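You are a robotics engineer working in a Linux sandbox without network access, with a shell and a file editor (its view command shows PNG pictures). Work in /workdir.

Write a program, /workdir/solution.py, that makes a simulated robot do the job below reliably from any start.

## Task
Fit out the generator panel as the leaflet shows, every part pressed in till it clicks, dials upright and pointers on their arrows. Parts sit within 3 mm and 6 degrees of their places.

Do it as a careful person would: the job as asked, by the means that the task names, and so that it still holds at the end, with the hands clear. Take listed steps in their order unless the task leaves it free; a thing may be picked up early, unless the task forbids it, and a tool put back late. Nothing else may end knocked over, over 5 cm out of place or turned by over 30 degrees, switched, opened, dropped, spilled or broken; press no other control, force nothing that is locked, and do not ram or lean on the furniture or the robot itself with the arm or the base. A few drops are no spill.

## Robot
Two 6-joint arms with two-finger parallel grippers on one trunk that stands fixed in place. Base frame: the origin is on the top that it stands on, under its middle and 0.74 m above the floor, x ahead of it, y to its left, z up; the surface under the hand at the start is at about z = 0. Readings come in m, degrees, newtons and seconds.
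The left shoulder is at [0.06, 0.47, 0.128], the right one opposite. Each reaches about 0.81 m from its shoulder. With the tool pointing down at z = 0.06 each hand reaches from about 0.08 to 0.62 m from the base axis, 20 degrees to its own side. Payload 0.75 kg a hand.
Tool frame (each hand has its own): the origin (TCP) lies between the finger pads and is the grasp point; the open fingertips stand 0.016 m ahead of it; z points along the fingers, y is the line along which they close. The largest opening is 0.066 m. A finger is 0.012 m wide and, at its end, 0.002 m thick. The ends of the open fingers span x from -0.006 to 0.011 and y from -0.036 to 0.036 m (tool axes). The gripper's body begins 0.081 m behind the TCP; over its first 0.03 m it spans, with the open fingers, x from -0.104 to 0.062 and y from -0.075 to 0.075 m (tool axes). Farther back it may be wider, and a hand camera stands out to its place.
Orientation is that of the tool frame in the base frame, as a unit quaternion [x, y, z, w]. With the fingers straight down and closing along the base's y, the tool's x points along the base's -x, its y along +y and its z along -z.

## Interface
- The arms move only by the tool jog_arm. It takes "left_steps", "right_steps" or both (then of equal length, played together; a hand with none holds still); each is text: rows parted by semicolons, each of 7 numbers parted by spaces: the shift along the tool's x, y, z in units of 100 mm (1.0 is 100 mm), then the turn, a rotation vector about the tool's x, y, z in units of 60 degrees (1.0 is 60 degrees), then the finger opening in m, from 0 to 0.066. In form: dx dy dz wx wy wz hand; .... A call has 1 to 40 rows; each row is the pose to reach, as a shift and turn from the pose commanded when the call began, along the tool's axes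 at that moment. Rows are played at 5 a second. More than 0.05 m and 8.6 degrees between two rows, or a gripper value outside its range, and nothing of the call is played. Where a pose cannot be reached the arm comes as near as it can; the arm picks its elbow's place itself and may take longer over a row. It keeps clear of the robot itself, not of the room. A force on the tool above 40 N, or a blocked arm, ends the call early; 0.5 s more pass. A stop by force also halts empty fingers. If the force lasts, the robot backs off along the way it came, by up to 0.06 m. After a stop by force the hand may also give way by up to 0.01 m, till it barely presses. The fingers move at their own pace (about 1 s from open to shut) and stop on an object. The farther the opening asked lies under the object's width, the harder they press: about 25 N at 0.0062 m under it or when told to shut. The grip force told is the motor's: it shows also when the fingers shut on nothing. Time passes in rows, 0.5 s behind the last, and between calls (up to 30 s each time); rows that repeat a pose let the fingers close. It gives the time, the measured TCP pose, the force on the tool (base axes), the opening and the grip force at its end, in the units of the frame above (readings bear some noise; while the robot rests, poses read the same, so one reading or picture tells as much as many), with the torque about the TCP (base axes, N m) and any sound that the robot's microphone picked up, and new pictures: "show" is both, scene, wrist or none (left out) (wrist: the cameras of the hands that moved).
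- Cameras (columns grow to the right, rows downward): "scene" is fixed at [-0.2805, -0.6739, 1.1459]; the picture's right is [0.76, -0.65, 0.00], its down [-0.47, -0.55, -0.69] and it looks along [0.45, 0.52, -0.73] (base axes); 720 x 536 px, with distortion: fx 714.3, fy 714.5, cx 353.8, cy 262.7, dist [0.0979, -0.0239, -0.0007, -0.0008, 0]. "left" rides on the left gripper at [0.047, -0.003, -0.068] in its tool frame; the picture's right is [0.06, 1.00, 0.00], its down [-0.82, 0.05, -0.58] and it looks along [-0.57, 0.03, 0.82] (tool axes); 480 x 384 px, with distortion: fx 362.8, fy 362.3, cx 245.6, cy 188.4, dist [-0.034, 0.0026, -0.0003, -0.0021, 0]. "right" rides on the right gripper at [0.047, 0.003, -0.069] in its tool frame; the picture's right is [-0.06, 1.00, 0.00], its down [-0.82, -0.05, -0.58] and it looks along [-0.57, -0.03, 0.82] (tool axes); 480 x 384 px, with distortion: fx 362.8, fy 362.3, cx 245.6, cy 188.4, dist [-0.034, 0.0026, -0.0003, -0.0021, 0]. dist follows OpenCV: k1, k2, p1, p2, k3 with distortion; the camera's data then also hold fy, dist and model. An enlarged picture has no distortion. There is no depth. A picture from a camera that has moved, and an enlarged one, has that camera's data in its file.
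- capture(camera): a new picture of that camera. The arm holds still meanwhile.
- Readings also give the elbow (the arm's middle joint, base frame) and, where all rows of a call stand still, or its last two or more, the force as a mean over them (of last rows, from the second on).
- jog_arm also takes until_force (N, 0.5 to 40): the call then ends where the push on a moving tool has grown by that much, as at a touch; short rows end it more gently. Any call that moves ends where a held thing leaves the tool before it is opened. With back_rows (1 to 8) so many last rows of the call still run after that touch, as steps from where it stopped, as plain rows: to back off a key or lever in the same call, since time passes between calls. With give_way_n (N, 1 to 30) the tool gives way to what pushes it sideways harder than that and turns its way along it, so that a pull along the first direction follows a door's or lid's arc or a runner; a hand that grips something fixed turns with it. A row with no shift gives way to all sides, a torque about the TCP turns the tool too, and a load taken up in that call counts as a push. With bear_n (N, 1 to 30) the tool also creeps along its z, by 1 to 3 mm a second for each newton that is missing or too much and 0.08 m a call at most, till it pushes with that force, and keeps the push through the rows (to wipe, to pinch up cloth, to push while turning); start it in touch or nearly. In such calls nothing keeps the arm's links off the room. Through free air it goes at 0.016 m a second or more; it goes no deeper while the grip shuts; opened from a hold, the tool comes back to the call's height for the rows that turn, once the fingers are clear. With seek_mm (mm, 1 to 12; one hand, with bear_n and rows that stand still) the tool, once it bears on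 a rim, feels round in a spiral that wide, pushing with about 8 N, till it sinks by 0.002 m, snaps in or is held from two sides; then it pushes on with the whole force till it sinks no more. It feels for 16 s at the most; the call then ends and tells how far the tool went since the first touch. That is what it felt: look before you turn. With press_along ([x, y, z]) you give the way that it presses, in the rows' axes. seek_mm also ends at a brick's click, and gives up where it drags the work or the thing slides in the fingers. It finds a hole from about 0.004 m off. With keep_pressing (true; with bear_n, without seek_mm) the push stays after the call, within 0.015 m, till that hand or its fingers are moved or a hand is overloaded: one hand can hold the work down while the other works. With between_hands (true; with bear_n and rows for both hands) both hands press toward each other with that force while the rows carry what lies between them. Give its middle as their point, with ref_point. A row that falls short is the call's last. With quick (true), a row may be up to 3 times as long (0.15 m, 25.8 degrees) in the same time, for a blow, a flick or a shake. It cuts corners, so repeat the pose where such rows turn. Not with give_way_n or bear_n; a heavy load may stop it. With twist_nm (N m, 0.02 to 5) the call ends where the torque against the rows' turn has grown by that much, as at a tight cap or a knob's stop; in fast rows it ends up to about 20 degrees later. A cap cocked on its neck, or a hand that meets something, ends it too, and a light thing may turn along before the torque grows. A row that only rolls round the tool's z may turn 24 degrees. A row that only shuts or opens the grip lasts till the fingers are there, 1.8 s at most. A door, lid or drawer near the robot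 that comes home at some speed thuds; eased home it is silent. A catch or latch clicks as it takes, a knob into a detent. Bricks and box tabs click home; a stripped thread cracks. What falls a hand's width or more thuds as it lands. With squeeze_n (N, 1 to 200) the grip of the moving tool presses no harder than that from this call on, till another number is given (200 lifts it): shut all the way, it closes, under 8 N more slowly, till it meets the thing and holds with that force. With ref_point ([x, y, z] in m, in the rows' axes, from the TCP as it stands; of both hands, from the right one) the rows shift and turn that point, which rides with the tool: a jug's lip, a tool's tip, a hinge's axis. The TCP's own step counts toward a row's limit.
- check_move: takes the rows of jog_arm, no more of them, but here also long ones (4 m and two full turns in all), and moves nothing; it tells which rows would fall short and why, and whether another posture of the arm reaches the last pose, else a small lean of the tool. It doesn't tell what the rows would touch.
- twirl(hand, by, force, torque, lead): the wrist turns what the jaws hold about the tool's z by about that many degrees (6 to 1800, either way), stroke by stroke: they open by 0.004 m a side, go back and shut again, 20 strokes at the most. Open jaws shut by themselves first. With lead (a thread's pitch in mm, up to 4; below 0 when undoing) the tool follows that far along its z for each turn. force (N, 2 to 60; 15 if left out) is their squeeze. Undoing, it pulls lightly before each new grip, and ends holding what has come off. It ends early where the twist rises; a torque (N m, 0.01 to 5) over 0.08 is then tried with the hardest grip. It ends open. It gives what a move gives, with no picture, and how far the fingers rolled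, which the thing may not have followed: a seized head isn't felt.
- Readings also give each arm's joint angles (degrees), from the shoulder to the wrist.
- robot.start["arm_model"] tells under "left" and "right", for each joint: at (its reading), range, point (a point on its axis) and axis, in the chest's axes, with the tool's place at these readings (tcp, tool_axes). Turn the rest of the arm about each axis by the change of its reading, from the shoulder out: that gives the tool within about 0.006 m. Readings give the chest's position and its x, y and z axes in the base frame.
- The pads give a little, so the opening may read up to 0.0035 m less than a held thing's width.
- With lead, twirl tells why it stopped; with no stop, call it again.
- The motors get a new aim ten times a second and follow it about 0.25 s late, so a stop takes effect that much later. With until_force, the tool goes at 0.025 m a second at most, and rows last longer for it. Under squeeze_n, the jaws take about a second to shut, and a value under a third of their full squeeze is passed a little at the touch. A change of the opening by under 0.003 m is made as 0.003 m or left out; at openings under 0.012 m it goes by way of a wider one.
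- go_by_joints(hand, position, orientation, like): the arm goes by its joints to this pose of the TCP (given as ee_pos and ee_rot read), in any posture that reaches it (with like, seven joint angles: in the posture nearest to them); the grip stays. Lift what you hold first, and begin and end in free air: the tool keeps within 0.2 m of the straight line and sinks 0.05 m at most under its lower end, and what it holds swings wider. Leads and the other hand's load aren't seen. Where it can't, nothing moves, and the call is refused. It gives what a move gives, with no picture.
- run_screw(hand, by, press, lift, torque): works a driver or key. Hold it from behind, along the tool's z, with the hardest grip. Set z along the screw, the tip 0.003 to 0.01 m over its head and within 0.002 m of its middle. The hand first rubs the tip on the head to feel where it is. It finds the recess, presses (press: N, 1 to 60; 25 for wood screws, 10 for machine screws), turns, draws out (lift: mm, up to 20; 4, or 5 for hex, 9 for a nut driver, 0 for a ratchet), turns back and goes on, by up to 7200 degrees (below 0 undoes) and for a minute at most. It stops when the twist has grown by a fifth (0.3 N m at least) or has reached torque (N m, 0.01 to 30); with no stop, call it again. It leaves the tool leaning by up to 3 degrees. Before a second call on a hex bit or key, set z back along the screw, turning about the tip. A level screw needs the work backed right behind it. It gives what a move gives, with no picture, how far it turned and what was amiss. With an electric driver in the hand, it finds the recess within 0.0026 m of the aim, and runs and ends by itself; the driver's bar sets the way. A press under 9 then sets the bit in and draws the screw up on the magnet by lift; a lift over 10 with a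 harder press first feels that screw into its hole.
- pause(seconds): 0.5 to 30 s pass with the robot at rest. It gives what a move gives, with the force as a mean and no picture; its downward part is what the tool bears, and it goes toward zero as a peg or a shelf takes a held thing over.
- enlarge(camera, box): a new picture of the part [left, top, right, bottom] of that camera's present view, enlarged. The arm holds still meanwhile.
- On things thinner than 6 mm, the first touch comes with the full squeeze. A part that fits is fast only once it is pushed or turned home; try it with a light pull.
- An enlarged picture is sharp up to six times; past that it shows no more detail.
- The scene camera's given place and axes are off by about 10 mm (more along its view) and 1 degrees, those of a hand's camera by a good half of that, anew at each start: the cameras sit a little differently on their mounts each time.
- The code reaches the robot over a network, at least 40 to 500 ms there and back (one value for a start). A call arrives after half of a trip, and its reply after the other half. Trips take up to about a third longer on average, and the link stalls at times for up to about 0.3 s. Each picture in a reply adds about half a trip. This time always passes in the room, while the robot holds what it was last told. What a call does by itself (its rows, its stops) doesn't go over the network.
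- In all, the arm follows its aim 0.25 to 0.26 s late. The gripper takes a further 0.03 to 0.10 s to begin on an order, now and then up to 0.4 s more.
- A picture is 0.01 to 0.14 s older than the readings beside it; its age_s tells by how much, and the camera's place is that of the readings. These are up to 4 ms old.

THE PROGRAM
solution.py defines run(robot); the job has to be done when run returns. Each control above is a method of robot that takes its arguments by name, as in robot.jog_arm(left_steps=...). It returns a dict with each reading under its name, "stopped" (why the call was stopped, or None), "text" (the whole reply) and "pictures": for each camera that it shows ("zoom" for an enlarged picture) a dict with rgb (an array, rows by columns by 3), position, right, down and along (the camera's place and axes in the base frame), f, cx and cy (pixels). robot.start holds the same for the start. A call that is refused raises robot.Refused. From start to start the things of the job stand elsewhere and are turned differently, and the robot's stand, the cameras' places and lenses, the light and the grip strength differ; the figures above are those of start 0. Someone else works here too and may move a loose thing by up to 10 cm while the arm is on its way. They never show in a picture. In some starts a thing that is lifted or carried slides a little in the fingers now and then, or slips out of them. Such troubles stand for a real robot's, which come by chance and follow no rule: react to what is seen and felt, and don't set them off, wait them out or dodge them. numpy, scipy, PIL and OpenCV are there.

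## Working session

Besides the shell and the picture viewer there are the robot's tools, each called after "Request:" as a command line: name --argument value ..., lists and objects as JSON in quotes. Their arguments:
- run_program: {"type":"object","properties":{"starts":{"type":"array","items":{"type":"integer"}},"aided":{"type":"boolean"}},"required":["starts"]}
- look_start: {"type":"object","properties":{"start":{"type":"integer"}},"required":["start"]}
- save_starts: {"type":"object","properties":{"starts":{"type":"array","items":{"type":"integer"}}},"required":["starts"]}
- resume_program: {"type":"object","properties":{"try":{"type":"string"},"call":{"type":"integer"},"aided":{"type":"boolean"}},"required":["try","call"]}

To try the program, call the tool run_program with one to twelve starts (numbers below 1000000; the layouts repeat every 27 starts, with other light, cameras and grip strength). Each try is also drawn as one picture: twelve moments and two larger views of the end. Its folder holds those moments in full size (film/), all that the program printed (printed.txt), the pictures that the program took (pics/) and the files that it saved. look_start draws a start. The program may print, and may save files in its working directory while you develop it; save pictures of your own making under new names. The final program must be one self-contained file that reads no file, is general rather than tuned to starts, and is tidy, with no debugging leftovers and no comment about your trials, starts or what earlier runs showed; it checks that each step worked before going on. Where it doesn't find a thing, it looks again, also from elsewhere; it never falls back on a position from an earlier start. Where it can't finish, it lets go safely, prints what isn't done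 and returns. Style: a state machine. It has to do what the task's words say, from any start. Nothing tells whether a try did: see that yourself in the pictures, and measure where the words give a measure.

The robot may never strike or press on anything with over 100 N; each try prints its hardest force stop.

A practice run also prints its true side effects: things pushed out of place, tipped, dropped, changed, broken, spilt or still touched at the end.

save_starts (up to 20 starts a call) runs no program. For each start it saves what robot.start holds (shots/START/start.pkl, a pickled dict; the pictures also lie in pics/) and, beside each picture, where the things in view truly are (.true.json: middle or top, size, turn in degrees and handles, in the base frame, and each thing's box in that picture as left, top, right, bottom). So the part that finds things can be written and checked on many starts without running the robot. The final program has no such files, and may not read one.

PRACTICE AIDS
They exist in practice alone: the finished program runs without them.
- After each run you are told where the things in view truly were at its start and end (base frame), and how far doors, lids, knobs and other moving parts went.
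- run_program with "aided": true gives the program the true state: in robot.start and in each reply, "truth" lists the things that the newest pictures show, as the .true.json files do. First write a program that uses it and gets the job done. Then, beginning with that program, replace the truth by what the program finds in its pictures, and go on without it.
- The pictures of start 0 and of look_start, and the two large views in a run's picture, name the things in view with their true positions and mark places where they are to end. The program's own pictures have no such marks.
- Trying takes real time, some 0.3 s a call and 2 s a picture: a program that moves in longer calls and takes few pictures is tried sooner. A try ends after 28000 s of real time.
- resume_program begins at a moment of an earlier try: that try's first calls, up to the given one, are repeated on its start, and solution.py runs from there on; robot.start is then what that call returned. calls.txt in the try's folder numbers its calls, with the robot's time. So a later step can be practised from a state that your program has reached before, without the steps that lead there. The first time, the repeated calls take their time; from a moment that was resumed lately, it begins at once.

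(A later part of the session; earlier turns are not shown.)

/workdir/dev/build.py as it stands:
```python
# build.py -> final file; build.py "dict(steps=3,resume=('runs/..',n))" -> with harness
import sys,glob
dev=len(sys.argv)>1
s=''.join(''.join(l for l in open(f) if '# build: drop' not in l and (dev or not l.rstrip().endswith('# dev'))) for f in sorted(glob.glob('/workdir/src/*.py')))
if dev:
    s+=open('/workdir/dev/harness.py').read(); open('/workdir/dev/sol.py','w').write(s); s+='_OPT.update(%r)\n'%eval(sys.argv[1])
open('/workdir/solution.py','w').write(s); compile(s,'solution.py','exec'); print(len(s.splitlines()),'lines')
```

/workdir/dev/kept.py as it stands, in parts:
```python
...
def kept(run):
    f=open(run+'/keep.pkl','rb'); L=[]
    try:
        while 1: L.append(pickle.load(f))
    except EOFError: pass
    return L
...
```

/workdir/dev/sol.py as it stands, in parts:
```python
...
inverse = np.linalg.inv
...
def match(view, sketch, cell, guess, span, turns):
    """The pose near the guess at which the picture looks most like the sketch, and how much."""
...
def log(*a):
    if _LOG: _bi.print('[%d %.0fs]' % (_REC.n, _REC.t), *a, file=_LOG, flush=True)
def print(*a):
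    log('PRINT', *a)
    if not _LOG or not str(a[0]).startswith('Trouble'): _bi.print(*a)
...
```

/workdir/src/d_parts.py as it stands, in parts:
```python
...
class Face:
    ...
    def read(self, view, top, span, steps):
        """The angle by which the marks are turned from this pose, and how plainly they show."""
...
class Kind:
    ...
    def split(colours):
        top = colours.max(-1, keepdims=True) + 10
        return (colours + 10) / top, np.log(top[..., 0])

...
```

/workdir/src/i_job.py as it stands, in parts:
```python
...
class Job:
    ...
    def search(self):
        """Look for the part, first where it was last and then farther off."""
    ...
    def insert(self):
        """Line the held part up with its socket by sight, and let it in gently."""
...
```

View /workdir/v/m1.jpg

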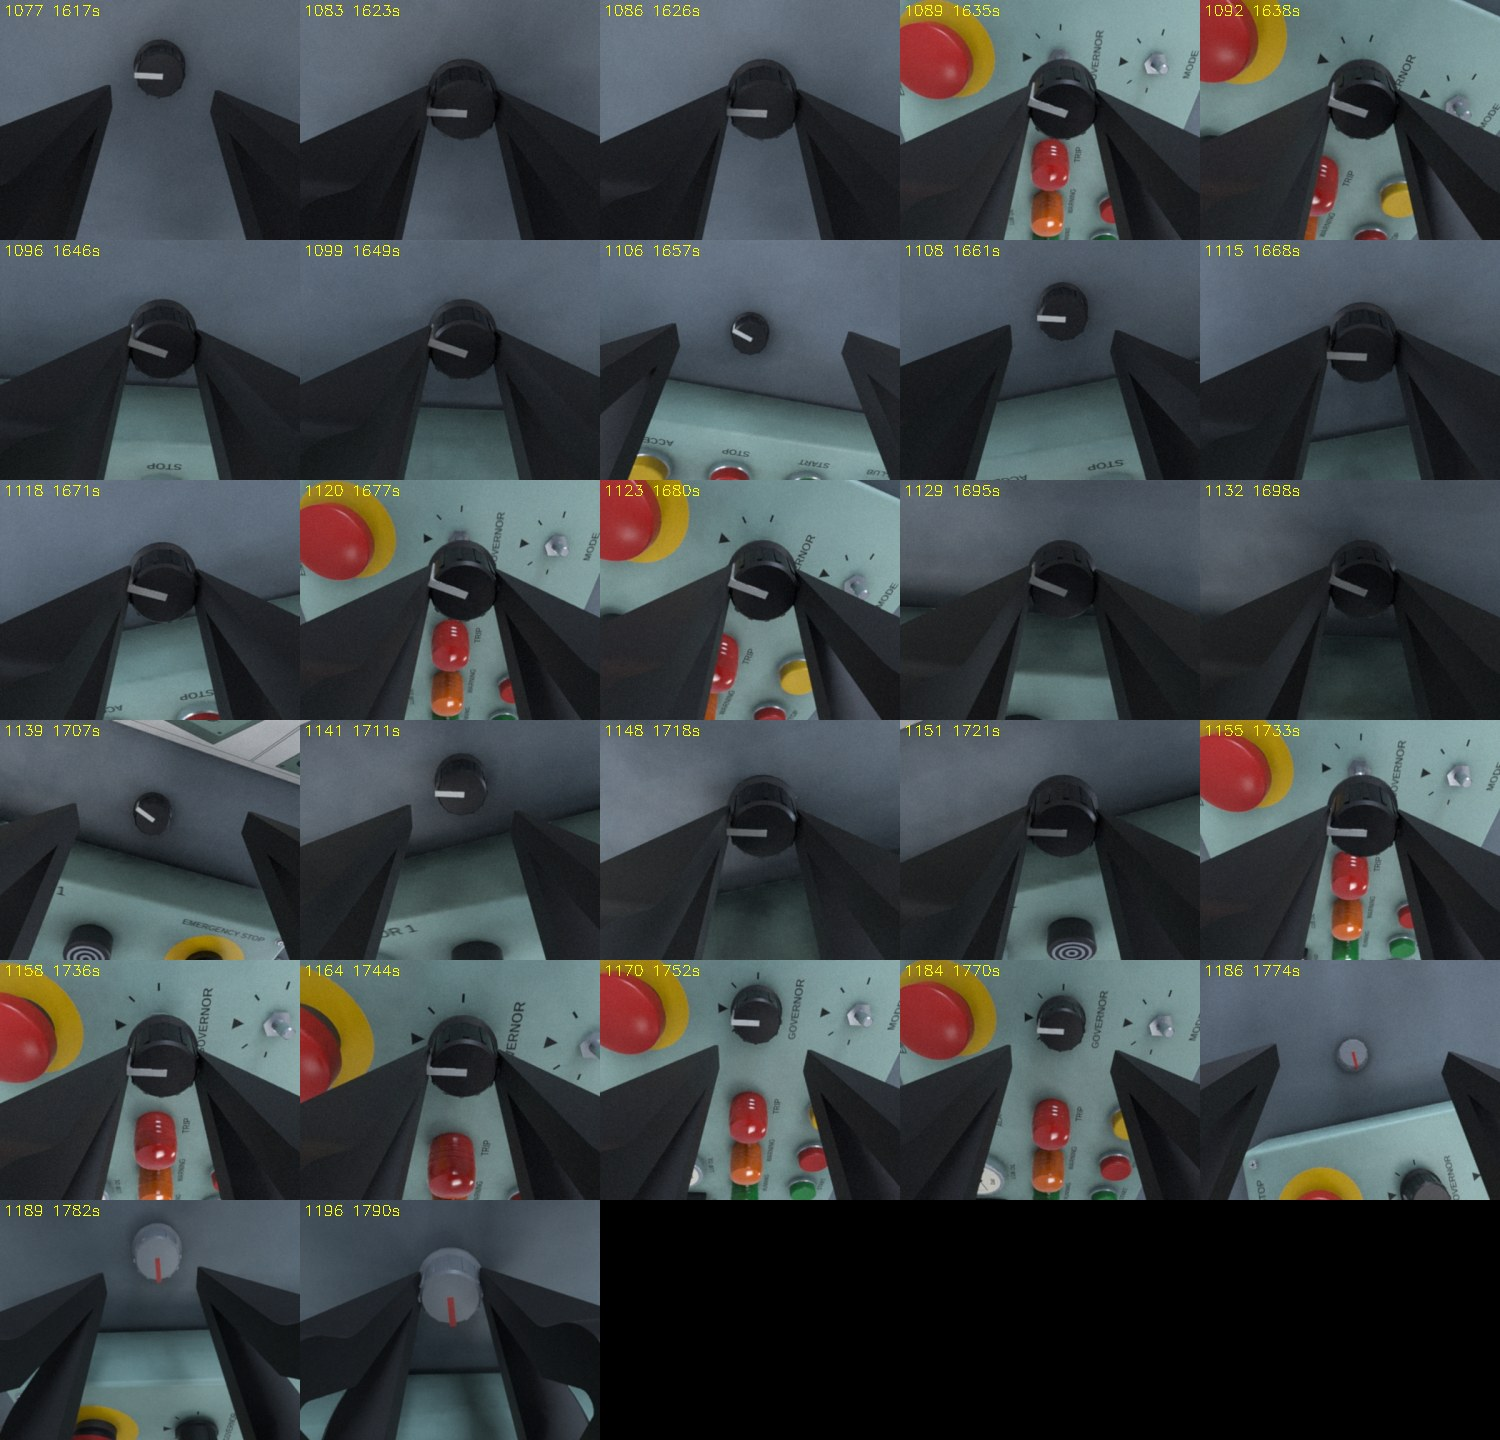

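View /workdir/v/m.jpg

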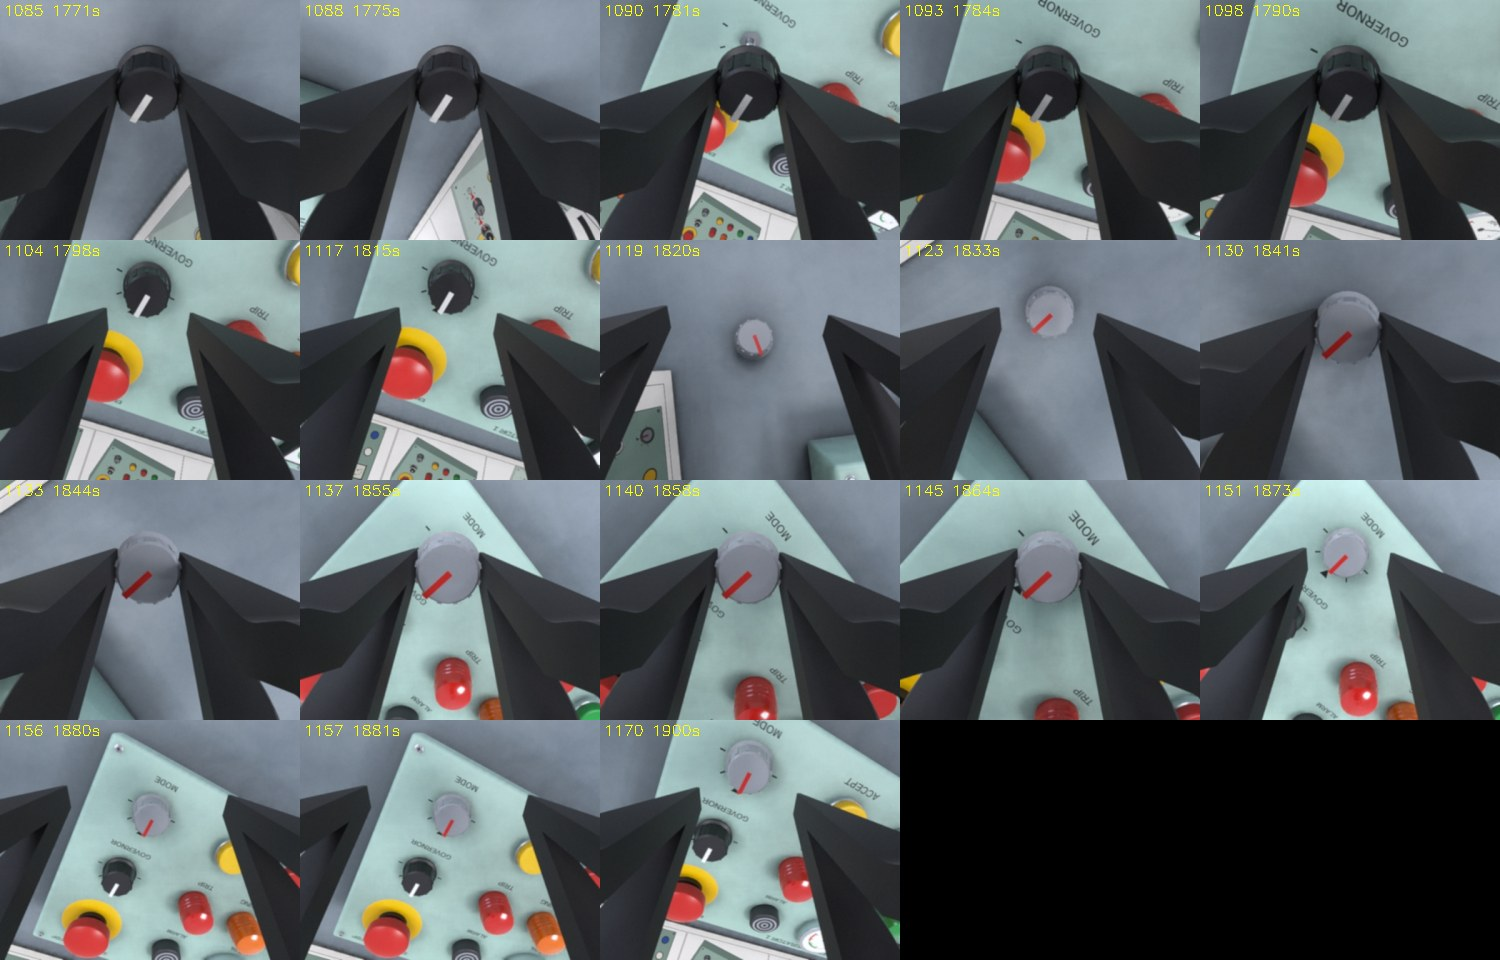

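```bash
cd /workdir; sed -n 1,135p src/g_plan.py; cd dev; cat > /tmp/a.py <<'EOF'
import sys; sys.path.insert(0,'/workdir/dev')
from kept import *; import re
out=[]
for run in sorted(glob.glob('/workdir/runs/03[1-9]_*')):
    try: K=kept(run); L=open(run+'/log.txt').read().split('\n')
    except Exception: continue
    tools={e[0]:e[3][1] for e in K if e[1]=='view'}
    G=[e for e in K if e[1]=='grip' and 'knob' in e[2]]
    for e in G:
        h=inverse(tools[e[0]])@e[3]
        if abs(h[2,2])<.8: continue
        ang=np.degrees(np.arcsin(abs(h[1,1])))  # 90: pointer along the closing line
        T=[]
        for l in L:
            m=re.match(r'\[(\d+) ',l)
            if m and int(m[1])>e[0]:
                if re.search('== (verify|recover|pick|set_down|examine)',l): break
                f=re.search(r'face (\S+) turned (\S+)',l)
                if f and float(f[1])>.45: T.append(float(f[2]))
        if T: out.append((round(ang),round(abs(T[0]),1),round(abs(sum(T[1:])),1)))
print(sorted(out))
EOF
python3 /tmp/a.py
```

```text
from f_arm import *  # build: drop


# ------------------------------------------------------------------ planning

# Where the pads pinch, in the tool frame, and how far the fingertips reach past that.
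PINCH, TIP = np.array([3.7, 0, 11]) * MM, 5 * MM
FINGER_ROOM, TIGHT_ROOM = 16 * MM, 9 * MM  # by which the fingers open wider than a part
HEADINGS = np.arange(24) * 15 * DEG
LEAST_LEAN, MOST_LEAN, SOCKET_LEAN = -52, 45, 30  # degrees
# By how many degrees the hand may be off square to a lying part: round its axis, and round UP.
OFF_SQUARE = np.array([*itertools.product((0, -8, 8, -15, 15, -23, 23, -30, 30),
                                          (0, -10, 10, -20, 20))])
UPRIGHT, LYING, INVERTED = range(3)
LEG_COST = 8

# One way to hold a part at rest: the hand's heading from the part's (an index to HEADINGS),
# its lean in degrees, and a key that is the same wherever the part sits so in the fingers.
Stance = collections.namedtuple('Stance', 'rest offset lean hold')
# Where a held part goes, with the hand's axes there: a spot on the table, or None for its socket.
Landing = collections.namedtuple('Landing', 'spot axis axes')
# One picking up and putting down: the arm, the tool's pose, the part's width between the
# fingers, how much wider they open, and the landing.
Leg = collections.namedtuple('Leg', 'side grasp width spare landing')


def rest_of(pose):
    return UPRIGHT if pose[2, 2] > .55 else INVERTED if pose[2, 2] < -.55 else LYING


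def stances(kind):
    """All ways to hold the part: by its sides, at any angle to the fingers, or by its ends."""
    tilt = min(max(kind.lying, 83), 90)
    for angle in range(-175, 181, 5):
        ways = [(LYING, 0, angle + tilt, 0), (LYING, 12, angle - tilt, 0)]
        for offset in range(0, 24, 6 if kind.solid.square else 1):
            ways += [(UPRIGHT, offset, angle, offset if kind.points else 0),
                     (INVERTED, offset, angle % 360 - 180, 0)]
        yield from (Stance(rest, offset, lean, (angle, spin)) for rest, offset, lean, spin in ways
                    if LEAST_LEAN <= lean <= MOST_LEAN)
    for offset, lean in itertools.product((6, 18), range(-45, 46, 9)):
        yield Stance(LYING, offset, lean, 'ends')


def width_of(kind, stance):
    return kind.solid.height if stance.hold == 'ends' else kind.width


def grasps(kind, stance, pose, axes):
    """Tool poses with these axes that pinch the part, with the fingertips clear of its ground.

    Also gives by how much they had to stay short for that.
    """
    def tips(hand):
        """How far below the pinch the fingertips need room."""
        return np.abs(hand[..., 2, :]) @ (TIP, width_of(kind, stance) / 2 + 3 * MM, TIP) + 2 * MM

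    pinch = kind.middle if stance.hold == 'ends' else kind.pinch
    if stance.rest == UPRIGHT and abs(stance.lean) <= SOCKET_LEAN:
        pinch = np.maximum(pinch, (tips(tool_axes(0., stance.lean * DEG)) + MM - kind.seat) * UP)
    place = carry(pose, pinch)[0]
    ground = max(carry(pose, kind.solid.rims[0])[:, 2].min(), PANEL_TOP * (place[2] > PANEL_TOP))
    short = np.maximum(ground + tips(axes) - place[2], 0)
    back = UP - axes[..., 2, 1:2] * axes[..., 1]
    return frame(place + back * (short / back[..., 2])[..., None] - axes @ PINCH, axes), short


def awkwardness(room, arm, tools, opening):
    """The cost of working at these tool poses; infinite where the arm cannot."""
    joints, margins = arm.solve(tools)
    costs, able = np.full(margins.shape, np.inf), margins > DEG
    gaps = room.clearance(arm.side, joints[able], min(opening, WIDE_OPEN))
    bend = arm.solve(raised(tools[able], 40 * MM))[0][:, 2]
    costs[able] = (np.where(gaps > 1.5 * MM, 10 * np.exp(-gaps / (5 * MM)), np.inf)
                   + 4 * np.exp(-margins[able] / (4 * DEG)) + 3 * (1 + tools[able][:, 2, 2])
                   + 8 * np.exp((11 * DEG - bend) / (14 * DEG)))
    return costs


class Planner:
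    """Finds the cheapest chain of legs that ends with the part in its socket.

    `spots` are the free places on the table, and `whim(count)` gives random extra costs.
    """

    def __init__(self, arms, room, kind, panel, seat, spots, whim):
        self.arms, self.room, self.kind, self.spots, self.whim = arms, room, kind, spots, whim
        self.stances, self.tables = list(stances(kind)), {}
        self.onward = collections.defaultdict(lambda: (np.inf, None))
        last = [stance for stance in self.stances
                if stance.rest == UPRIGHT and abs(stance.lean) <= SOCKET_LEAN]
        tools = np.array([grasps(kind, stance, seat, self.axes(stance, bearing(seat[:3, 0])))[0]
                          for stance in last])
        looks_away = np.mean([~panel.covers(seat[:3, 3] - far * tools[:, :3, 0])
                              for far in (.04, .06, .08, .1)], 0)
        extras = 2 * looks_away + [(stance.lean / 12) ** 2 for stance in last] + whim(len(last))
        for side, arm in arms.items():
            costs = awkwardness(room, arm, raised(tools, 6 * MM), kind.width + TIGHT_ROOM)
            for stance, tool, cost in zip(last, tools, costs + extras):
                self.offer(side, stance, cost, Landing(None, UP, tool[:3, :3]))

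    @staticmethod
    def axes(stance, heading):
        """The hand's axes in this stance, for a part with this heading."""
        return tool_axes(heading + HEADINGS[stance.offset], stance.lean * DEG)

    def offer(self, side, stance, cost, landing):
        """Keep this landing if it is the cheapest way on for a part that is held so."""
        if cost < self.onward[side, stance.hold][0]:
            self.onward[side, stance.hold] = cost, landing

    def attitude(self, rest):
        return turn(1, (0, self.kind.lying, 180)[rest] * DEG)

    def table(self, side, stance):
        """The costs of the stance at every spot, for every heading of the part."""
        key = side, stance.rest, stance.lean, stance.hold == 'ends'
        if key not in self.tables:
            pose = self.kind.resting(np.zeros(3), self.attitude(stance.rest))
            tools = grasps(self.kind, stance, pose, tool_axes(HEADINGS, stance.lean * DEG))[0]
            tools[:, :2, 3] = -(tools[:, :3, :3] @ PINCH)[:, :2]
            self.tables[key] = self.whim(len(self.spots))[:, None] + awkwardness(
                self.room, self.arms[side], frame(self.spots)[:, None] @ tools,
                width_of(self.kind, stance) + FINGER_ROOM)
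        return np.roll(self.tables[key], -stance.offset, 1)

    def add_a_stop(self, wanted):
        """Allow one more setting down on the way to the socket, for the wanted holds."""
        ways = [(side, stance) for side in self.arms for stance in self.stances
                if stance.rest != INVERTED]
        resting = np.full((2, len(self.spots), len(HEADINGS)), np.inf)
        for side, stance in filter(lambda way: self.is_handy(way[1]), ways):
            onward = self.onward[side, stance.hold][0] + LEG_COST + 3 * (stance.hold == 'ends')
            if onward < np.inf:
                costs = self.table(side, stance) + onward
[(0, 0.0, 0.0), (0, 0.0, 0.5), (0, 0.0, 0.5), (0, 0.5, 0.0), (0, 0.5, 0.0), (0, 0.5, 0.0), (0, 0.5, 0.5), (0, 0.5, 0.5), (0, 1.5, 0), (0, 3.0, 0), (0, 5.0, 0.5), (15, 0.0, 0.5), (15, 2.0, 0.0), (15, 2.0, 2.5), (15, 2.0, 2.5), (15, 3.0, 2.0), (15, 3.0, 3.0), (30, 0.0, 0.5), (30, 0.5, 0.0), (30, 0.5, 0.0), (30, 0.5, 0.5), (30, 1.5, 0.0), (30, 2.0, 0.0), (30, 7.5, 0.0), (45, 0.0, 0.5), (45, 0.5, 0.0), (45, 0.5, 0.5), (45, 0.5, 0.5), (45, 1.0, 0.0), (45, 1.0, 0.0), (45, 1.0, 0.5), (45, 1.0, 2.0), (45, 1.5, 0.5), (45, 2.0, 0.0), (45, 3.0, 1.0), (45, 20.0, 0.5), (60, 1.0, 0.0), (75, 0.0, 2.0), (75, 0.5, 1.0), (75, 0.5, 2.5), (75, 1.0, 2.5), (75, 1.5, 1.0), (75, 1.5, 2.5), (75, 1.5, 4.0), (75, 2.0, 2.0), (75, 2.0, 8.5), (75, 2.5, 0.5), (75, 3.0, 0.5), (75, 3.0, 5.0), (75, 3.5, 0), (90, 0.5, 0.0), (90, 0.5, 0.0), (90, 0.5, 0.0), (90, 0.5, 0.0), (90, 0.5, 0.5), (90, 0.5, 1.5), (90, 1.0, 0.5), (90, 1.0, 0.5), (90, 1.5, 2.0), (90, 2.0, 2.0), (90, 2.5, 1.0), (90, 3.5, 2.5), (90, 18.5, 0.5)]
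```

```bash
cd /workdir; python3 dev/build.py && python3 dev/lint.py; python3 dev/build.py "dict(until=2800)"; cp -r src src_042
```

```text
2379 lines
long 950 for paint in ('black', 'white', 'opal', 'red', 'or
2527 lines
```

Request:
run_program --starts '[126,127,128,129,130,131,132,133,134]'

```text
start 126: the program ran to its end; ended at 1632 s after 1098 calls; force stops 0; side effects: none; picture: runs/042_start126/film.png
truly, at the start (base frame, m): generator panel middle [0.313, 0.122, 0.033], turned -88.0 degrees; square speed meter middle [0.421, 0.373, 0.02], turned -172.0 degrees; round oil gauge middle [0.573, -0.163, 0.02], turned -107.0 degrees; alarm buzzer middle [0.352, 0.488, 0.017], turned 162.0 degrees; red mushroom button middle [0.316, -0.197, 0.024], turned -126.0 degrees; panel bulb middle [0.498, 0.312, 0.007], turned -97.0 degrees; panel bulb middle [0.471, 0.109, 0.007], turned 20.0 degrees; panel bulb middle [0.429, 0.444, 0.007], turned -98.0 degrees; panel bulb middle [0.265, -0.072, 0.007], turned -61.0 degrees; white lamp lens middle [0.159, 0.023, 0.014], turned 31.0 degrees; green lamp lens middle [0.145, 0.23, 0.014], turned -136.0 degrees; orange lamp lens middle [0.127, -0.067, 0.014], turned -114.0 degrees; red lamp lens middle [0.149, 0.149, 0.014], turned -87.0 degrees; blue push button middle [0.317, -0.096, 0.013], turned -79.0 degrees; green push button middle [0.509, 0.412, 0.013], turned 153.0 degrees; red push button middle [0.447, -0.111, 0.013], turned 125.0 degrees
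truly, at the end (base frame, m): generator panel middle [0.313, 0.122, 0.033], turned -88.0 degrees; square speed meter middle [0.369, 0.242, 0.044], turned -88.0 degrees; round oil gauge middle [0.372, 0.166, 0.044], turned -88.0 degrees; alarm buzzer middle [0.374, 0.094, 0.049], turned -94.0 degrees; red mushroom button middle [0.377, 0.012, 0.056], turned 25.0 degrees; panel bulb middle [0.308, 0.085, 0.064], turned -161.0 degrees; panel bulb middle [0.307, 0.14, 0.064], turned 6.0 degrees; panel bulb middle [0.305, 0.195, 0.064], turned 13.0 degrees; white lamp lens middle [0.303, 0.25, 0.067], turned -27.0 degrees; green lamp lens middle [0.305, 0.195, 0.067], turned 151.0 degrees; orange lamp lens middle [0.307, 0.14, 0.067], turned -38.0 degrees; red lamp lens middle [0.308, 0.085, 0.067], turned 6.0 degrees; blue push button middle [0.243, 0.248, 0.049], turned 30.0 degrees; green push button middle [0.245, 0.193, 0.049], turned 11.0 degrees; red push button middle [0.247, 0.138, 0.049], turned -73.0 degrees; yellow push button middle [0.248, 0.083, 0.049], turned -108.0 degrees
All parts are in.

start 127: the program ran to its end; ended at 1829 s after 1079 calls; force stops 1, the hardest at 41 N; side effects: none; picture: runs/042_start127/film.png
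truly, at the start (base frame, m): generator panel middle [0.278, 0.123, 0.033], turned -179.0 degrees; square speed meter middle [0.25, 0.277, 0.02], turned -164.0 degrees; round oil gauge middle [0.546, -0.152, 0.02], turned -4.0 degrees; alarm buzzer middle [0.044, 0.283, 0.017], turned 62.0 degrees; red mushroom button middle [0.134, -0.088, 0.024], turned -79.0 degrees; panel bulb middle [0.499, 0.486, 0.007], turned -3.0 degrees; panel bulb middle [0.194, -0.207, 0.007], turned -36.0 degrees; panel bulb middle [0.327, 0.33, 0.007], turned 101.0 degrees; panel bulb middle [0.356, -0.207, 0.007], turned -85.0 degrees; white lamp lens middle [0.54, -0.215, 0.014], turned 72.0 degrees; green lamp lens middle [0.242, 0.474, 0.014], turned -153.0 degrees; orange lamp lens middle [0.25, -0.183, 0.014], turned -102.0 degrees; red lamp lens middle [0.254, 0.349, 0.014], turned 2.0 degrees; blue push button middle [0.32, -0.106, 0.013], turned -106.0 degrees; green push button middle [0.17, 0.362, 0.013], turned 80.0 degrees; red push button middle [0.238, -0.118, 0.013], turned 175.0 degrees
truly, at the end (base frame, m): generator panel middle [0.278, 0.123, 0.033], turned -179.0 degrees; square speed meter middle [0.397, 0.064, 0.044], turned -179.0 degrees; round oil gauge middle [0.321, 0.063, 0.044], turned -180.0 degrees; alarm buzzer middle [0.249, 0.062, 0.049], turned 162.0 degrees; red mushroom button middle [0.167, 0.061, 0.056], turned -79.0 degrees; panel bulb middle [0.351, 0.129, 0.064], turned -104.0 degrees; white lamp lens middle [0.406, 0.13, 0.067], turned -63.0 degrees; green lamp lens middle [0.351, 0.129, 0.067], turned 101.0 degrees; orange lamp lens middle [0.296, 0.129, 0.067], turned 78.0 degrees; red lamp lens middle [0.241, 0.128, 0.067],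 turned 77.0 degrees; blue push button middle [0.405, 0.19, 0.049], turned 48.0 degrees; green push button middle [0.35, 0.189, 0.049], turned -180.0 degrees; red push button middle [0.295, 0.189, 0.049], turned -172.0 degrees; yellow push button middle [0.24, 0.188, 0.049], turned -116.0 degrees; black pointer knob middle [0.166, 0.129, 0.063], turned -180.0 degrees; grey pointer knob middle [0.165, 0.189, 0.063], turned -179.0 degrees
All parts are in.

start 128: the program ran to its end; ended at 1966 s after 1103 calls; force stops 0; side effects: none; picture: runs/042_start128/film.png
truly, at the start (base frame, m): generator panel middle [0.32, 0.11, 0.033], turned -90.0 degrees; square speed meter middle [0.383, 0.38, 0.02], turned -4.0 degrees; round oil gauge middle [0.457, -0.111, 0.02], turned -107.0 degrees; alarm buzzer middle [0.58, 0.383, 0.017], turned -125.0 degrees; red mushroom button middle [0.369, -0.095, 0.024], turned -40.0 degrees; panel bulb middle [0.477, 0.379, 0.007], turned 121.0 degrees; panel bulb middle [0.087, 0.013, 0.007], turned -4.0 degrees; panel bulb middle [0.524, 0.4, 0.007], turned 16.0 degrees; panel bulb middle [0.085, -0.219, 0.007], turned 158.0 degrees; white lamp lens middle [0.198, -0.099, 0.014], turned -92.0 degrees; green lamp lens middle [0.121, 0.191, 0.014], turned -82.0 degrees; orange lamp lens middle [0.254, -0.135, 0.014], turned 151.0 degrees; red lamp lens middle [0.456, 0.203, 0.014], turned 4.0 degrees; blue push button middle [0.175, 0.113, 0.013], turned -97.0 degrees; green push button middle [0.116, 0.109, 0.013], turned -148.0 degrees; red push button middle [0.573, -0.228, 0.013], turned 78.0 degrees
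truly, at the end (base frame, m): generator panel middle [0.32, 0.11, 0.033], turned -90.0 degrees; square speed meter middle [0.38, 0.228, 0.044], turned -90.0 degrees; round oil gauge middle [0.38, 0.152, 0.044], turned -90.0 degrees; alarm buzzer middle [0.38, 0.08, 0.049], turned -74.0 degrees; red mushroom button middle [0.38, -0.002, 0.056], turned -130.0 degrees; panel bulb middle [0.314, 0.183, 0.064], turned 52.0 degrees; panel bulb middle [0.314, 0.238, 0.064], turned 148.0 degrees; white lamp lens middle [0.314, 0.238, 0.067], turned 117.0 degrees; green lamp lens middle [0.314, 0.183, 0.067], turned 158.0 degrees; orange lamp lens middle [0.314, 0.128, 0.067], turned 150.0 degrees; red lamp lens middle [0.314, 0.073, 0.067], turned 49.0 degrees; blue push button middle [0.254, 0.238, 0.049], turned -26.0 degrees; green push button middle [0.254, 0.183, 0.049], turned 19.0 degrees; red push button middle [0.254, 0.128, 0.049], turned 150.0 degrees; yellow push button middle [0.254, 0.073, 0.049], turned 12.0 degrees; black pointer knob middle [0.312, -0.002, 0.063], turned -89.0 degrees
All parts are in.

start 129: the program ran to its end; ended at 1657 s after 1037 calls; force stops 0; side effects: none; picture: runs/042_start129/film.png
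truly, at the start (base frame, m): generator panel middle [0.347, 0.071, 0.033], turned -89.0 degrees; square speed meter middle [0.451, 0.47, 0.02], turned 77.0 degrees; round oil gauge middle [0.475, -0.165, 0.02], turned -18.0 degrees; alarm buzzer middle [0.177, 0.319, 0.017], turned -144.0 degrees; red mushroom button middle [0.232, -0.167, 0.024], turned 106.0 degrees; panel bulb middle [0.38, 0.451, 0.007], turned 174.0 degrees; panel bulb middle [0.162, 0.052, 0.007], turned 116.0 degrees; panel bulb middle [0.2, 0.26, 0.007], turned -42.0 degrees; panel bulb middle [0.12, -0.235, 0.007], turned 7.0 degrees; white lamp lens middle [0.401, -0.192, 0.014], turned 71.0 degrees; green lamp lens middle [0.269, 0.292, 0.014], turned -104.0 degrees; orange lamp lens middle [0.172, -0.025, 0.014], turned 20.0 degrees; red lamp lens middle [0.554, 0.423, 0.014], turned 120.0 degrees; blue push button middle [0.19, 0.182, 0.013], turned -108.0 degrees; green push button middle [0.36, 0.348, 0.013], turned -33.0 degrees; red push button middle [0.566, -0.15, 0.013], turned 4.0 degrees
truly, at the end (base frame, m): generator panel middle [0.347, 0.071, 0.033], turned -89.0 degrees; square speed meter middle [0.404, 0.19, 0.044], turned -89.0 degrees; round oil gauge middle [0.406, 0.115, 0.044], turned -89.0 degrees; alarm buzzer middle [0.408, 0.043, 0.049], turned 9.0 degrees; red mushroom button middle [0.41, -0.039, 0.056], turned -103.0 degrees; panel bulb middle [0.341, 0.089, 0.064], turned -136.0 degrees; white lamp lens middle [0.338, 0.199, 0.067], turned 14.0 degrees; green lamp lens middle [0.339, 0.144, 0.067], turned 33.0 degrees; orange lamp lens middle [0.341, 0.089, 0.067], turned 81.0 degrees; red lamp lens middle [0.342, 0.034, 0.067], turned -89.0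 degrees; blue push button middle [0.278, 0.197, 0.049], turned 78.0 degrees; green push button middle [0.279, 0.142, 0.049], turned 152.0 degrees; red push button middle [0.281, 0.087, 0.049], turned -83.0 degrees; yellow push button middle [0.282, 0.032, 0.049], turned -179.0 degrees; black pointer knob middle [0.342, -0.041, 0.063], turned -89.0 degrees; grey pointer knob middle [0.282, -0.043, 0.063], turned -86.0 degrees
All parts are in.

start 130: the program ran to its end; ended at 1644 s after 1088 calls; force stops 0; side effects: none; picture: runs/042_start130/film.png
truly, at the start (base frame, m): generator panel middle [0.288, 0.142, 0.033], turned -90.0 degrees; square speed meter middle [0.452, 0.369, 0.02], turned -34.0 degrees; round oil gauge middle [0.578, -0.222, 0.02], turned -150.0 degrees; alarm buzzer middle [0.276, 0.342, 0.017], turned 74.0 degrees; red mushroom button middle [0.461, -0.055, 0.024], turned 44.0 degrees; panel bulb middle [0.321, 0.389, 0.007], turned 97.0 degrees; panel bulb middle [0.383, -0.117, 0.007], turned -179.0 degrees; panel bulb middle [0.47, 0.439, 0.007], turned 67.0 degrees; panel bulb middle [0.46, -0.15, 0.007], turned 110.0 degrees; white lamp lens middle [0.174, -0.143, 0.014], turned -173.0 degrees; green lamp lens middle [0.429, 0.15, 0.014], turned -36.0 degrees; orange lamp lens middle [0.295, -0.212, 0.014], turned 165.0 degrees; red lamp lens middle [0.517, 0.481, 0.014], turned 62.0 degrees; blue push button middle [0.279, -0.101, 0.013], turned 172.0 degrees; green push button middle [0.436, 0.293, 0.013], turned 104.0 degrees; red push button middle [0.06, -0.069, 0.013], turned 25.0 degrees
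truly, at the end (base frame, m): generator panel middle [0.288, 0.142, 0.033], turned -90.0 degrees; square speed meter middle [0.348, 0.26, 0.043], turned -90.0 degrees; round oil gauge middle [0.348, 0.184, 0.044], turned -90.0 degrees; alarm buzzer middle [0.348, 0.112, 0.049], turned 161.0 degrees; red mushroom button middle [0.348, 0.03, 0.056], turned 74.0 degrees; panel bulb middle [0.282, 0.16, 0.064], turned 35.0 degrees; panel bulb middle [0.282, 0.27, 0.064], turned -75.0 degrees; white lamp lens middle [0.282, 0.27, 0.067], turned 127.0 degrees; green lamp lens middle [0.282, 0.215, 0.067], turned 54.0 degrees; orange lamp lens middle [0.282, 0.16, 0.067], turned -45.0 degrees; red lamp lens middle [0.282, 0.105, 0.067], turned 1.0 degrees; blue push button middle [0.222, 0.27, 0.049], turned 149.0 degrees; green push button middle [0.222, 0.215, 0.049], turned 150.0 degrees; red push button middle [0.222, 0.16, 0.049], turned 162.0 degrees; yellow push button middle [0.222, 0.105, 0.049], turned 87.0 degrees; black pointer knob middle [0.28, 0.03, 0.063], turned -90.0 degrees
All parts are in.

start 131: the program ran to its end; ended at 1974 s after 1129 calls; force stops 0; side effects: none; picture: runs/042_start131/film.png
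truly, at the start (base frame, m): generator panel middle [0.32, 0.11, 0.033], turned -90.0 degrees; square speed meter middle [0.287, 0.457, 0.02], turned -77.0 degrees; round oil gauge middle [0.557, -0.234, 0.02], turned 175.0 degrees; alarm buzzer middle [0.49, 0.429, 0.017], turned -174.0 degrees; red mushroom button middle [0.275, -0.108, 0.024], turned 135.0 degrees; panel bulb middle [0.055, 0.297, 0.007], turned 68.0 degrees; panel bulb middle [0.172, -0.121, 0.007], turned 35.0 degrees; panel bulb middle [0.474, 0.14, 0.007], turned -91.0 degrees; panel bulb middle [0.226, -0.181, 0.007], turned 145.0 degrees; white lamp lens middle [0.16, -0.048, 0.014], turned 154.0 degrees; green lamp lens middle [0.33, 0.382, 0.014], turned -53.0 degrees; orange lamp lens middle [0.356, -0.14, 0.014], turned 42.0 degrees; red lamp lens middle [0.533, 0.481, 0.014], turned 32.0 degrees; blue push button middle [0.127, 0.04, 0.013], turned -77.0 degrees; green push button middle [0.104, 0.151, 0.013], turned -115.0 degrees; red push button middle [0.444, -0.173, 0.013], turned 118.0 degrees
truly, at the end (base frame, m): generator panel middle [0.32, 0.11, 0.033], turned -90.0 degrees; square speed meter middle [0.38, 0.228, 0.044], turned -90.0 degrees; round oil gauge middle [0.38, 0.152, 0.044], turned -90.0 degrees; alarm buzzer middle [0.38, 0.08, 0.049], turned -144.0 degrees; red mushroom button middle [0.38, -0.002, 0.056], turned 135.0 degrees; green lamp lens middle [0.314, 0.183, 0.067], turned -82.0 degrees; orange lamp lens middle [0.314, 0.128, 0.067], turned 28.0 degrees; red lamp lens middle [0.314, 0.073, 0.067], turned 16.0 degrees; green push button middle [0.254, 0.183, 0.049], turned -119.0 degrees; red push button middle [0.254, 0.128, 0.049], turned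 -161.0 degrees; yellow push button middle [0.254, 0.073, 0.048], turned 144.0 degrees; black pointer knob middle [0.312, -0.002, 0.063], turned -91.0 degrees; grey pointer knob middle [0.252, -0.002, 0.063], turned -90.0 degrees; console backplane middle [0.32, -0.55, 0.013], turned -90.0 degrees; plug-in relay middle [0.302, -0.35, 0.02], turned -83.0 degrees; red plug-in fuse middle [0.243, -0.35, 0.014], turned -78.0 degrees
All parts are in.

start 132: the program ran to its end; ended at 1603 s after 1068 calls; force stops 0; side effects: none; picture: runs/042_start132/film.png
truly, at the start (base frame, m): generator panel middle [0.267, 0.117, 0.033], turned -1.0 degrees; square speed meter middle [0.555, 0.398, 0.02], turned -20.0 degrees; round oil gauge middle [0.587, -0.232, 0.02], turned -175.0 degrees; alarm buzzer middle [0.248, 0.479, 0.017], turned -173.0 degrees; red mushroom button middle [0.169, -0.107, 0.024], turned -160.0 degrees; panel bulb middle [0.322, 0.348, 0.007], turned 116.0 degrees; panel bulb middle [0.237, -0.101, 0.007], turned -152.0 degrees; panel bulb middle [0.469, -0.204, 0.007], turned 73.0 degrees; white lamp lens middle [0.448, -0.026, 0.014], turned 119.0 degrees; green lamp lens middle [0.247, 0.346, 0.014], turned -10.0 degrees; orange lamp lens middle [0.118, -0.178, 0.014], turned -113.0 degrees; red lamp lens middle [0.226, 0.289, 0.014], turned 8.0 degrees; blue push button middle [0.173, -0.041, 0.013], turned -85.0 degrees; green push button middle [0.459, 0.483, 0.013], turned -61.0 degrees; red push button middle [0.396, -0.192, 0.013], turned -43.0 degrees; yellow push button middle [0.149, 0.287, 0.013], turned -86.0 degrees
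truly, at the end (base frame, m): generator panel middle [0.267, 0.117, 0.033], turned -1.0 degrees; square speed meter middle [0.15, 0.179, 0.044], turned -1.0 degrees; round oil gauge middle [0.226, 0.178, 0.044], turned -1.0 degrees; alarm buzzer middle [0.298, 0.176, 0.049], turned -174.0 degrees; red mushroom button middle [0.38, 0.175, 0.056], turned -26.0 degrees; white lamp lens middle [0.139, 0.113, 0.067], turned 13.0 degrees; green lamp lens middle [0.194, 0.112, 0.067], turned -86.0 degrees; orange lamp lens middle [0.249, 0.111, 0.067], turned -176.0 degrees; red lamp lens middle [0.304, 0.11, 0.067], turned 51.0 degrees; blue push button middle [0.138, 0.053, 0.049], turned -30.0 degrees; green push button middle [0.193, 0.052, 0.049], turned 0.0 degrees; red push button middle [0.248, 0.051, 0.049], turned -91.0 degrees; yellow push button middle [0.303, 0.05, 0.049], turned -42.0 degrees; black pointer knob middle [0.379, 0.107, 0.063], turned -4.0 degrees; grey pointer knob middle [0.378, 0.047, 0.063], turned -2.0 degrees; console backplane middle [0.32, -0.55, 0.013], turned -90.0 degrees
All parts are in.

start 133: the program ran to its end; ended at 1915 s after 1140 calls; force stops 0; side effects: none; picture: runs/042_start133/film.png
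truly, at the start (base frame, m): generator panel middle [0.338, 0.062, 0.033], turned -91.0 degrees; square speed meter middle [0.52, 0.473, 0.02], turned 92.0 degrees; round oil gauge middle [0.546, -0.18, 0.02], turned 58.0 degrees; alarm buzzer middle [0.415, 0.459, 0.017], turned 88.0 degrees; red mushroom button middle [0.088, -0.068, 0.024], turned -141.0 degrees; panel bulb middle [0.336, 0.438, 0.007], turned 12.0 degrees; panel bulb middle [0.2, -0.168, 0.007], turned 159.0 degrees; panel bulb middle [0.273, 0.452, 0.007], turned -133.0 degrees; panel bulb middle [0.423, -0.135, 0.007], turned -47.0 degrees; white lamp lens middle [0.341, -0.237, 0.014], turned -180.0 degrees; green lamp lens middle [0.422, 0.355, 0.014], turned 75.0 degrees; orange lamp lens middle [0.116, -0.195, 0.014], turned -76.0 degrees; red lamp lens middle [0.462, 0.276, 0.014], turned -32.0 degrees; blue push button middle [0.442, -0.204, 0.013], turned -161.0 degrees; green push button middle [0.11, 0.113, 0.013], turned -67.0 degrees; red push button middle [0.283, -0.154, 0.013], turned -61.0 degrees
truly, at the end (base frame, m): generator panel middle [0.338, 0.062, 0.033], turned -91.0 degrees; square speed meter middle [0.4, 0.178, 0.044], turned -91.0 degrees; round oil gauge middle [0.399, 0.102, 0.044], turned -91.0 degrees; alarm buzzer middle [0.397, 0.031, 0.049], turned 173.0 degrees; red mushroom button middle [0.395, -0.052, 0.056], turned 82.0 degrees; panel bulb middle [0.333, 0.135, 0.064], turned 55.0 degrees; green lamp lens middle [0.333, 0.135, 0.067], turned -1.0 degrees; orange lamp lens middle [0.332, 0.08, 0.067], turned -167.0 degrees; red lamp lens middle [0.331, 0.025, 0.067], turned -153.0 degrees; blue push button middle [0.275, 0.191, 0.049], turned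 -55.0 degrees; green push button middle [0.273, 0.136, 0.049], turned 94.0 degrees; red push button middle [0.272, 0.081, 0.049], turned 172.0 degrees; yellow push button middle [0.271, 0.026, 0.049], turned 101.0 degrees; black pointer knob middle [0.327, -0.05, 0.063], turned -95.0 degrees; grey pointer knob middle [0.267, -0.049, 0.063], turned -95.0 degrees; console backplane middle [0.32, -0.55, 0.013], turned -90.0 degrees
All parts are in.

start 134: the program ran to its end; ended at 1755 s after 1134 calls; force stops 0; side effects: none; picture: runs/042_start134/film.png
truly, at the start (base frame, m): generator panel middle [0.32, 0.11, 0.033], turned -90.0 degrees; square speed meter middle [0.531, 0.423, 0.02], turned -125.0 degrees; round oil gauge middle [0.442, -0.18, 0.02], turned -112.0 degrees; alarm buzzer middle [0.379, 0.385, 0.017], turned 115.0 degrees; red mushroom button middle [0.191, -0.144, 0.024], turned 128.0 degrees; panel bulb middle [0.461, 0.229, 0.007], turned 149.0 degrees; panel bulb middle [0.194, -0.209, 0.007], turned 164.0 degrees; panel bulb middle [0.322, 0.378, 0.007], turned 69.0 degrees; panel bulb middle [0.104, 0.044, 0.007], turned 110.0 degrees; white lamp lens middle [0.263, -0.162, 0.014], turned -34.0 degrees; green lamp lens middle [0.253, 0.429, 0.014], turned -110.0 degrees; orange lamp lens middle [0.462, 0.094, 0.014], turned -73.0 degrees; red lamp lens middle [0.357, 0.318, 0.014], turned 106.0 degrees; blue push button middle [0.511, -0.163, 0.013], turned 147.0 degrees; green push button middle [0.198, 0.312, 0.013], turned -134.0 degrees; red push button middle [0.346, -0.154, 0.013], turned 178.0 degrees
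truly, at the end (base frame, m): generator panel middle [0.32, 0.11, 0.033], turned -90.0 degrees; square speed meter middle [0.38, 0.228, 0.044], turned -90.0 degrees; round oil gauge middle [0.38, 0.152, 0.044], turned -90.0 degrees; alarm buzzer middle [0.38, 0.08, 0.049], turned -23.0 degrees; red mushroom button middle [0.38, -0.002, 0.056], turned -22.0 degrees; panel bulb middle [0.314, 0.128, 0.064], turned 79.0 degrees; white lamp lens middle [0.314, 0.238, 0.067], turned -48.0 degrees; green lamp lens middle [0.314, 0.183, 0.067], turned -140.0 degrees; orange lamp lens middle [0.314, 0.128, 0.067], turned -164.0 degrees; red lamp lens middle [0.314, 0.073, 0.067], turned -165.0 degrees; blue push button middle [0.254, 0.238, 0.049], turned -12.0 degrees; green push button middle [0.254, 0.183, 0.049], turned -31.0 degrees; red push button middle [0.254, 0.128, 0.049], turned -146.0 degrees; yellow push button middle [0.254, 0.073, 0.049], turned 26.0 degrees; black pointer knob middle [0.312, -0.002, 0.063], turned -91.0 degrees; grey pointer knob middle [0.252, -0.002, 0.063], turned -89.0 degrees
All parts are in.
```

```bash
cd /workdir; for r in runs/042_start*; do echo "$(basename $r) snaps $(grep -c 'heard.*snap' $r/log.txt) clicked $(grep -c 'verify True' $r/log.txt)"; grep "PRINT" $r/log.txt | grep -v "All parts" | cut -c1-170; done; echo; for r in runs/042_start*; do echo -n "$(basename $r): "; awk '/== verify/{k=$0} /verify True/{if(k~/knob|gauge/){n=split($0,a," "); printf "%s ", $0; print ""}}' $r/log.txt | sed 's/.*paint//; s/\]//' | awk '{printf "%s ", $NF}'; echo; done
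```

```text
042_start126 snaps 18 clicked 18
[109 251s] PRINT Trouble: the speed meter does not show where it was
[736 1124s] PRINT Trouble: the blue button does not show where it was
042_start127 snaps 18 clicked 18
[364 689s] PRINT Trouble: the left arm was halted: stopped in row 3 (left hand): the force on the tool passed its limit at 41 N (the readings are from after the stop); th
042_start128 snaps 18 clicked 18
042_start129 snaps 18 clicked 18
042_start130 snaps 18 clicked 18
[166 330s] PRINT Trouble: the oil gauge does not show where it was
042_start131 snaps 18 clicked 18
042_start132 snaps 18 clicked 18
042_start133 snaps 18 clicked 18
042_start134 snaps 18 clicked 18
[319 591s] PRINT Trouble: the bulb does not show where it was

042_start126: 0. 1. -0.5 
042_start127: 0. -1. 0.5 
042_start128: -0.5 2.5 1. 
042_start129: -1. -0.5 3.5 
042_start130: -0.5 -0. -2.5 
042_start131: 0. 0. 0. 
042_start132: -0. -3. -1. 
042_start133: -0. -4. -3.5 
042_start134: -0.5 -0.5 0. 
```

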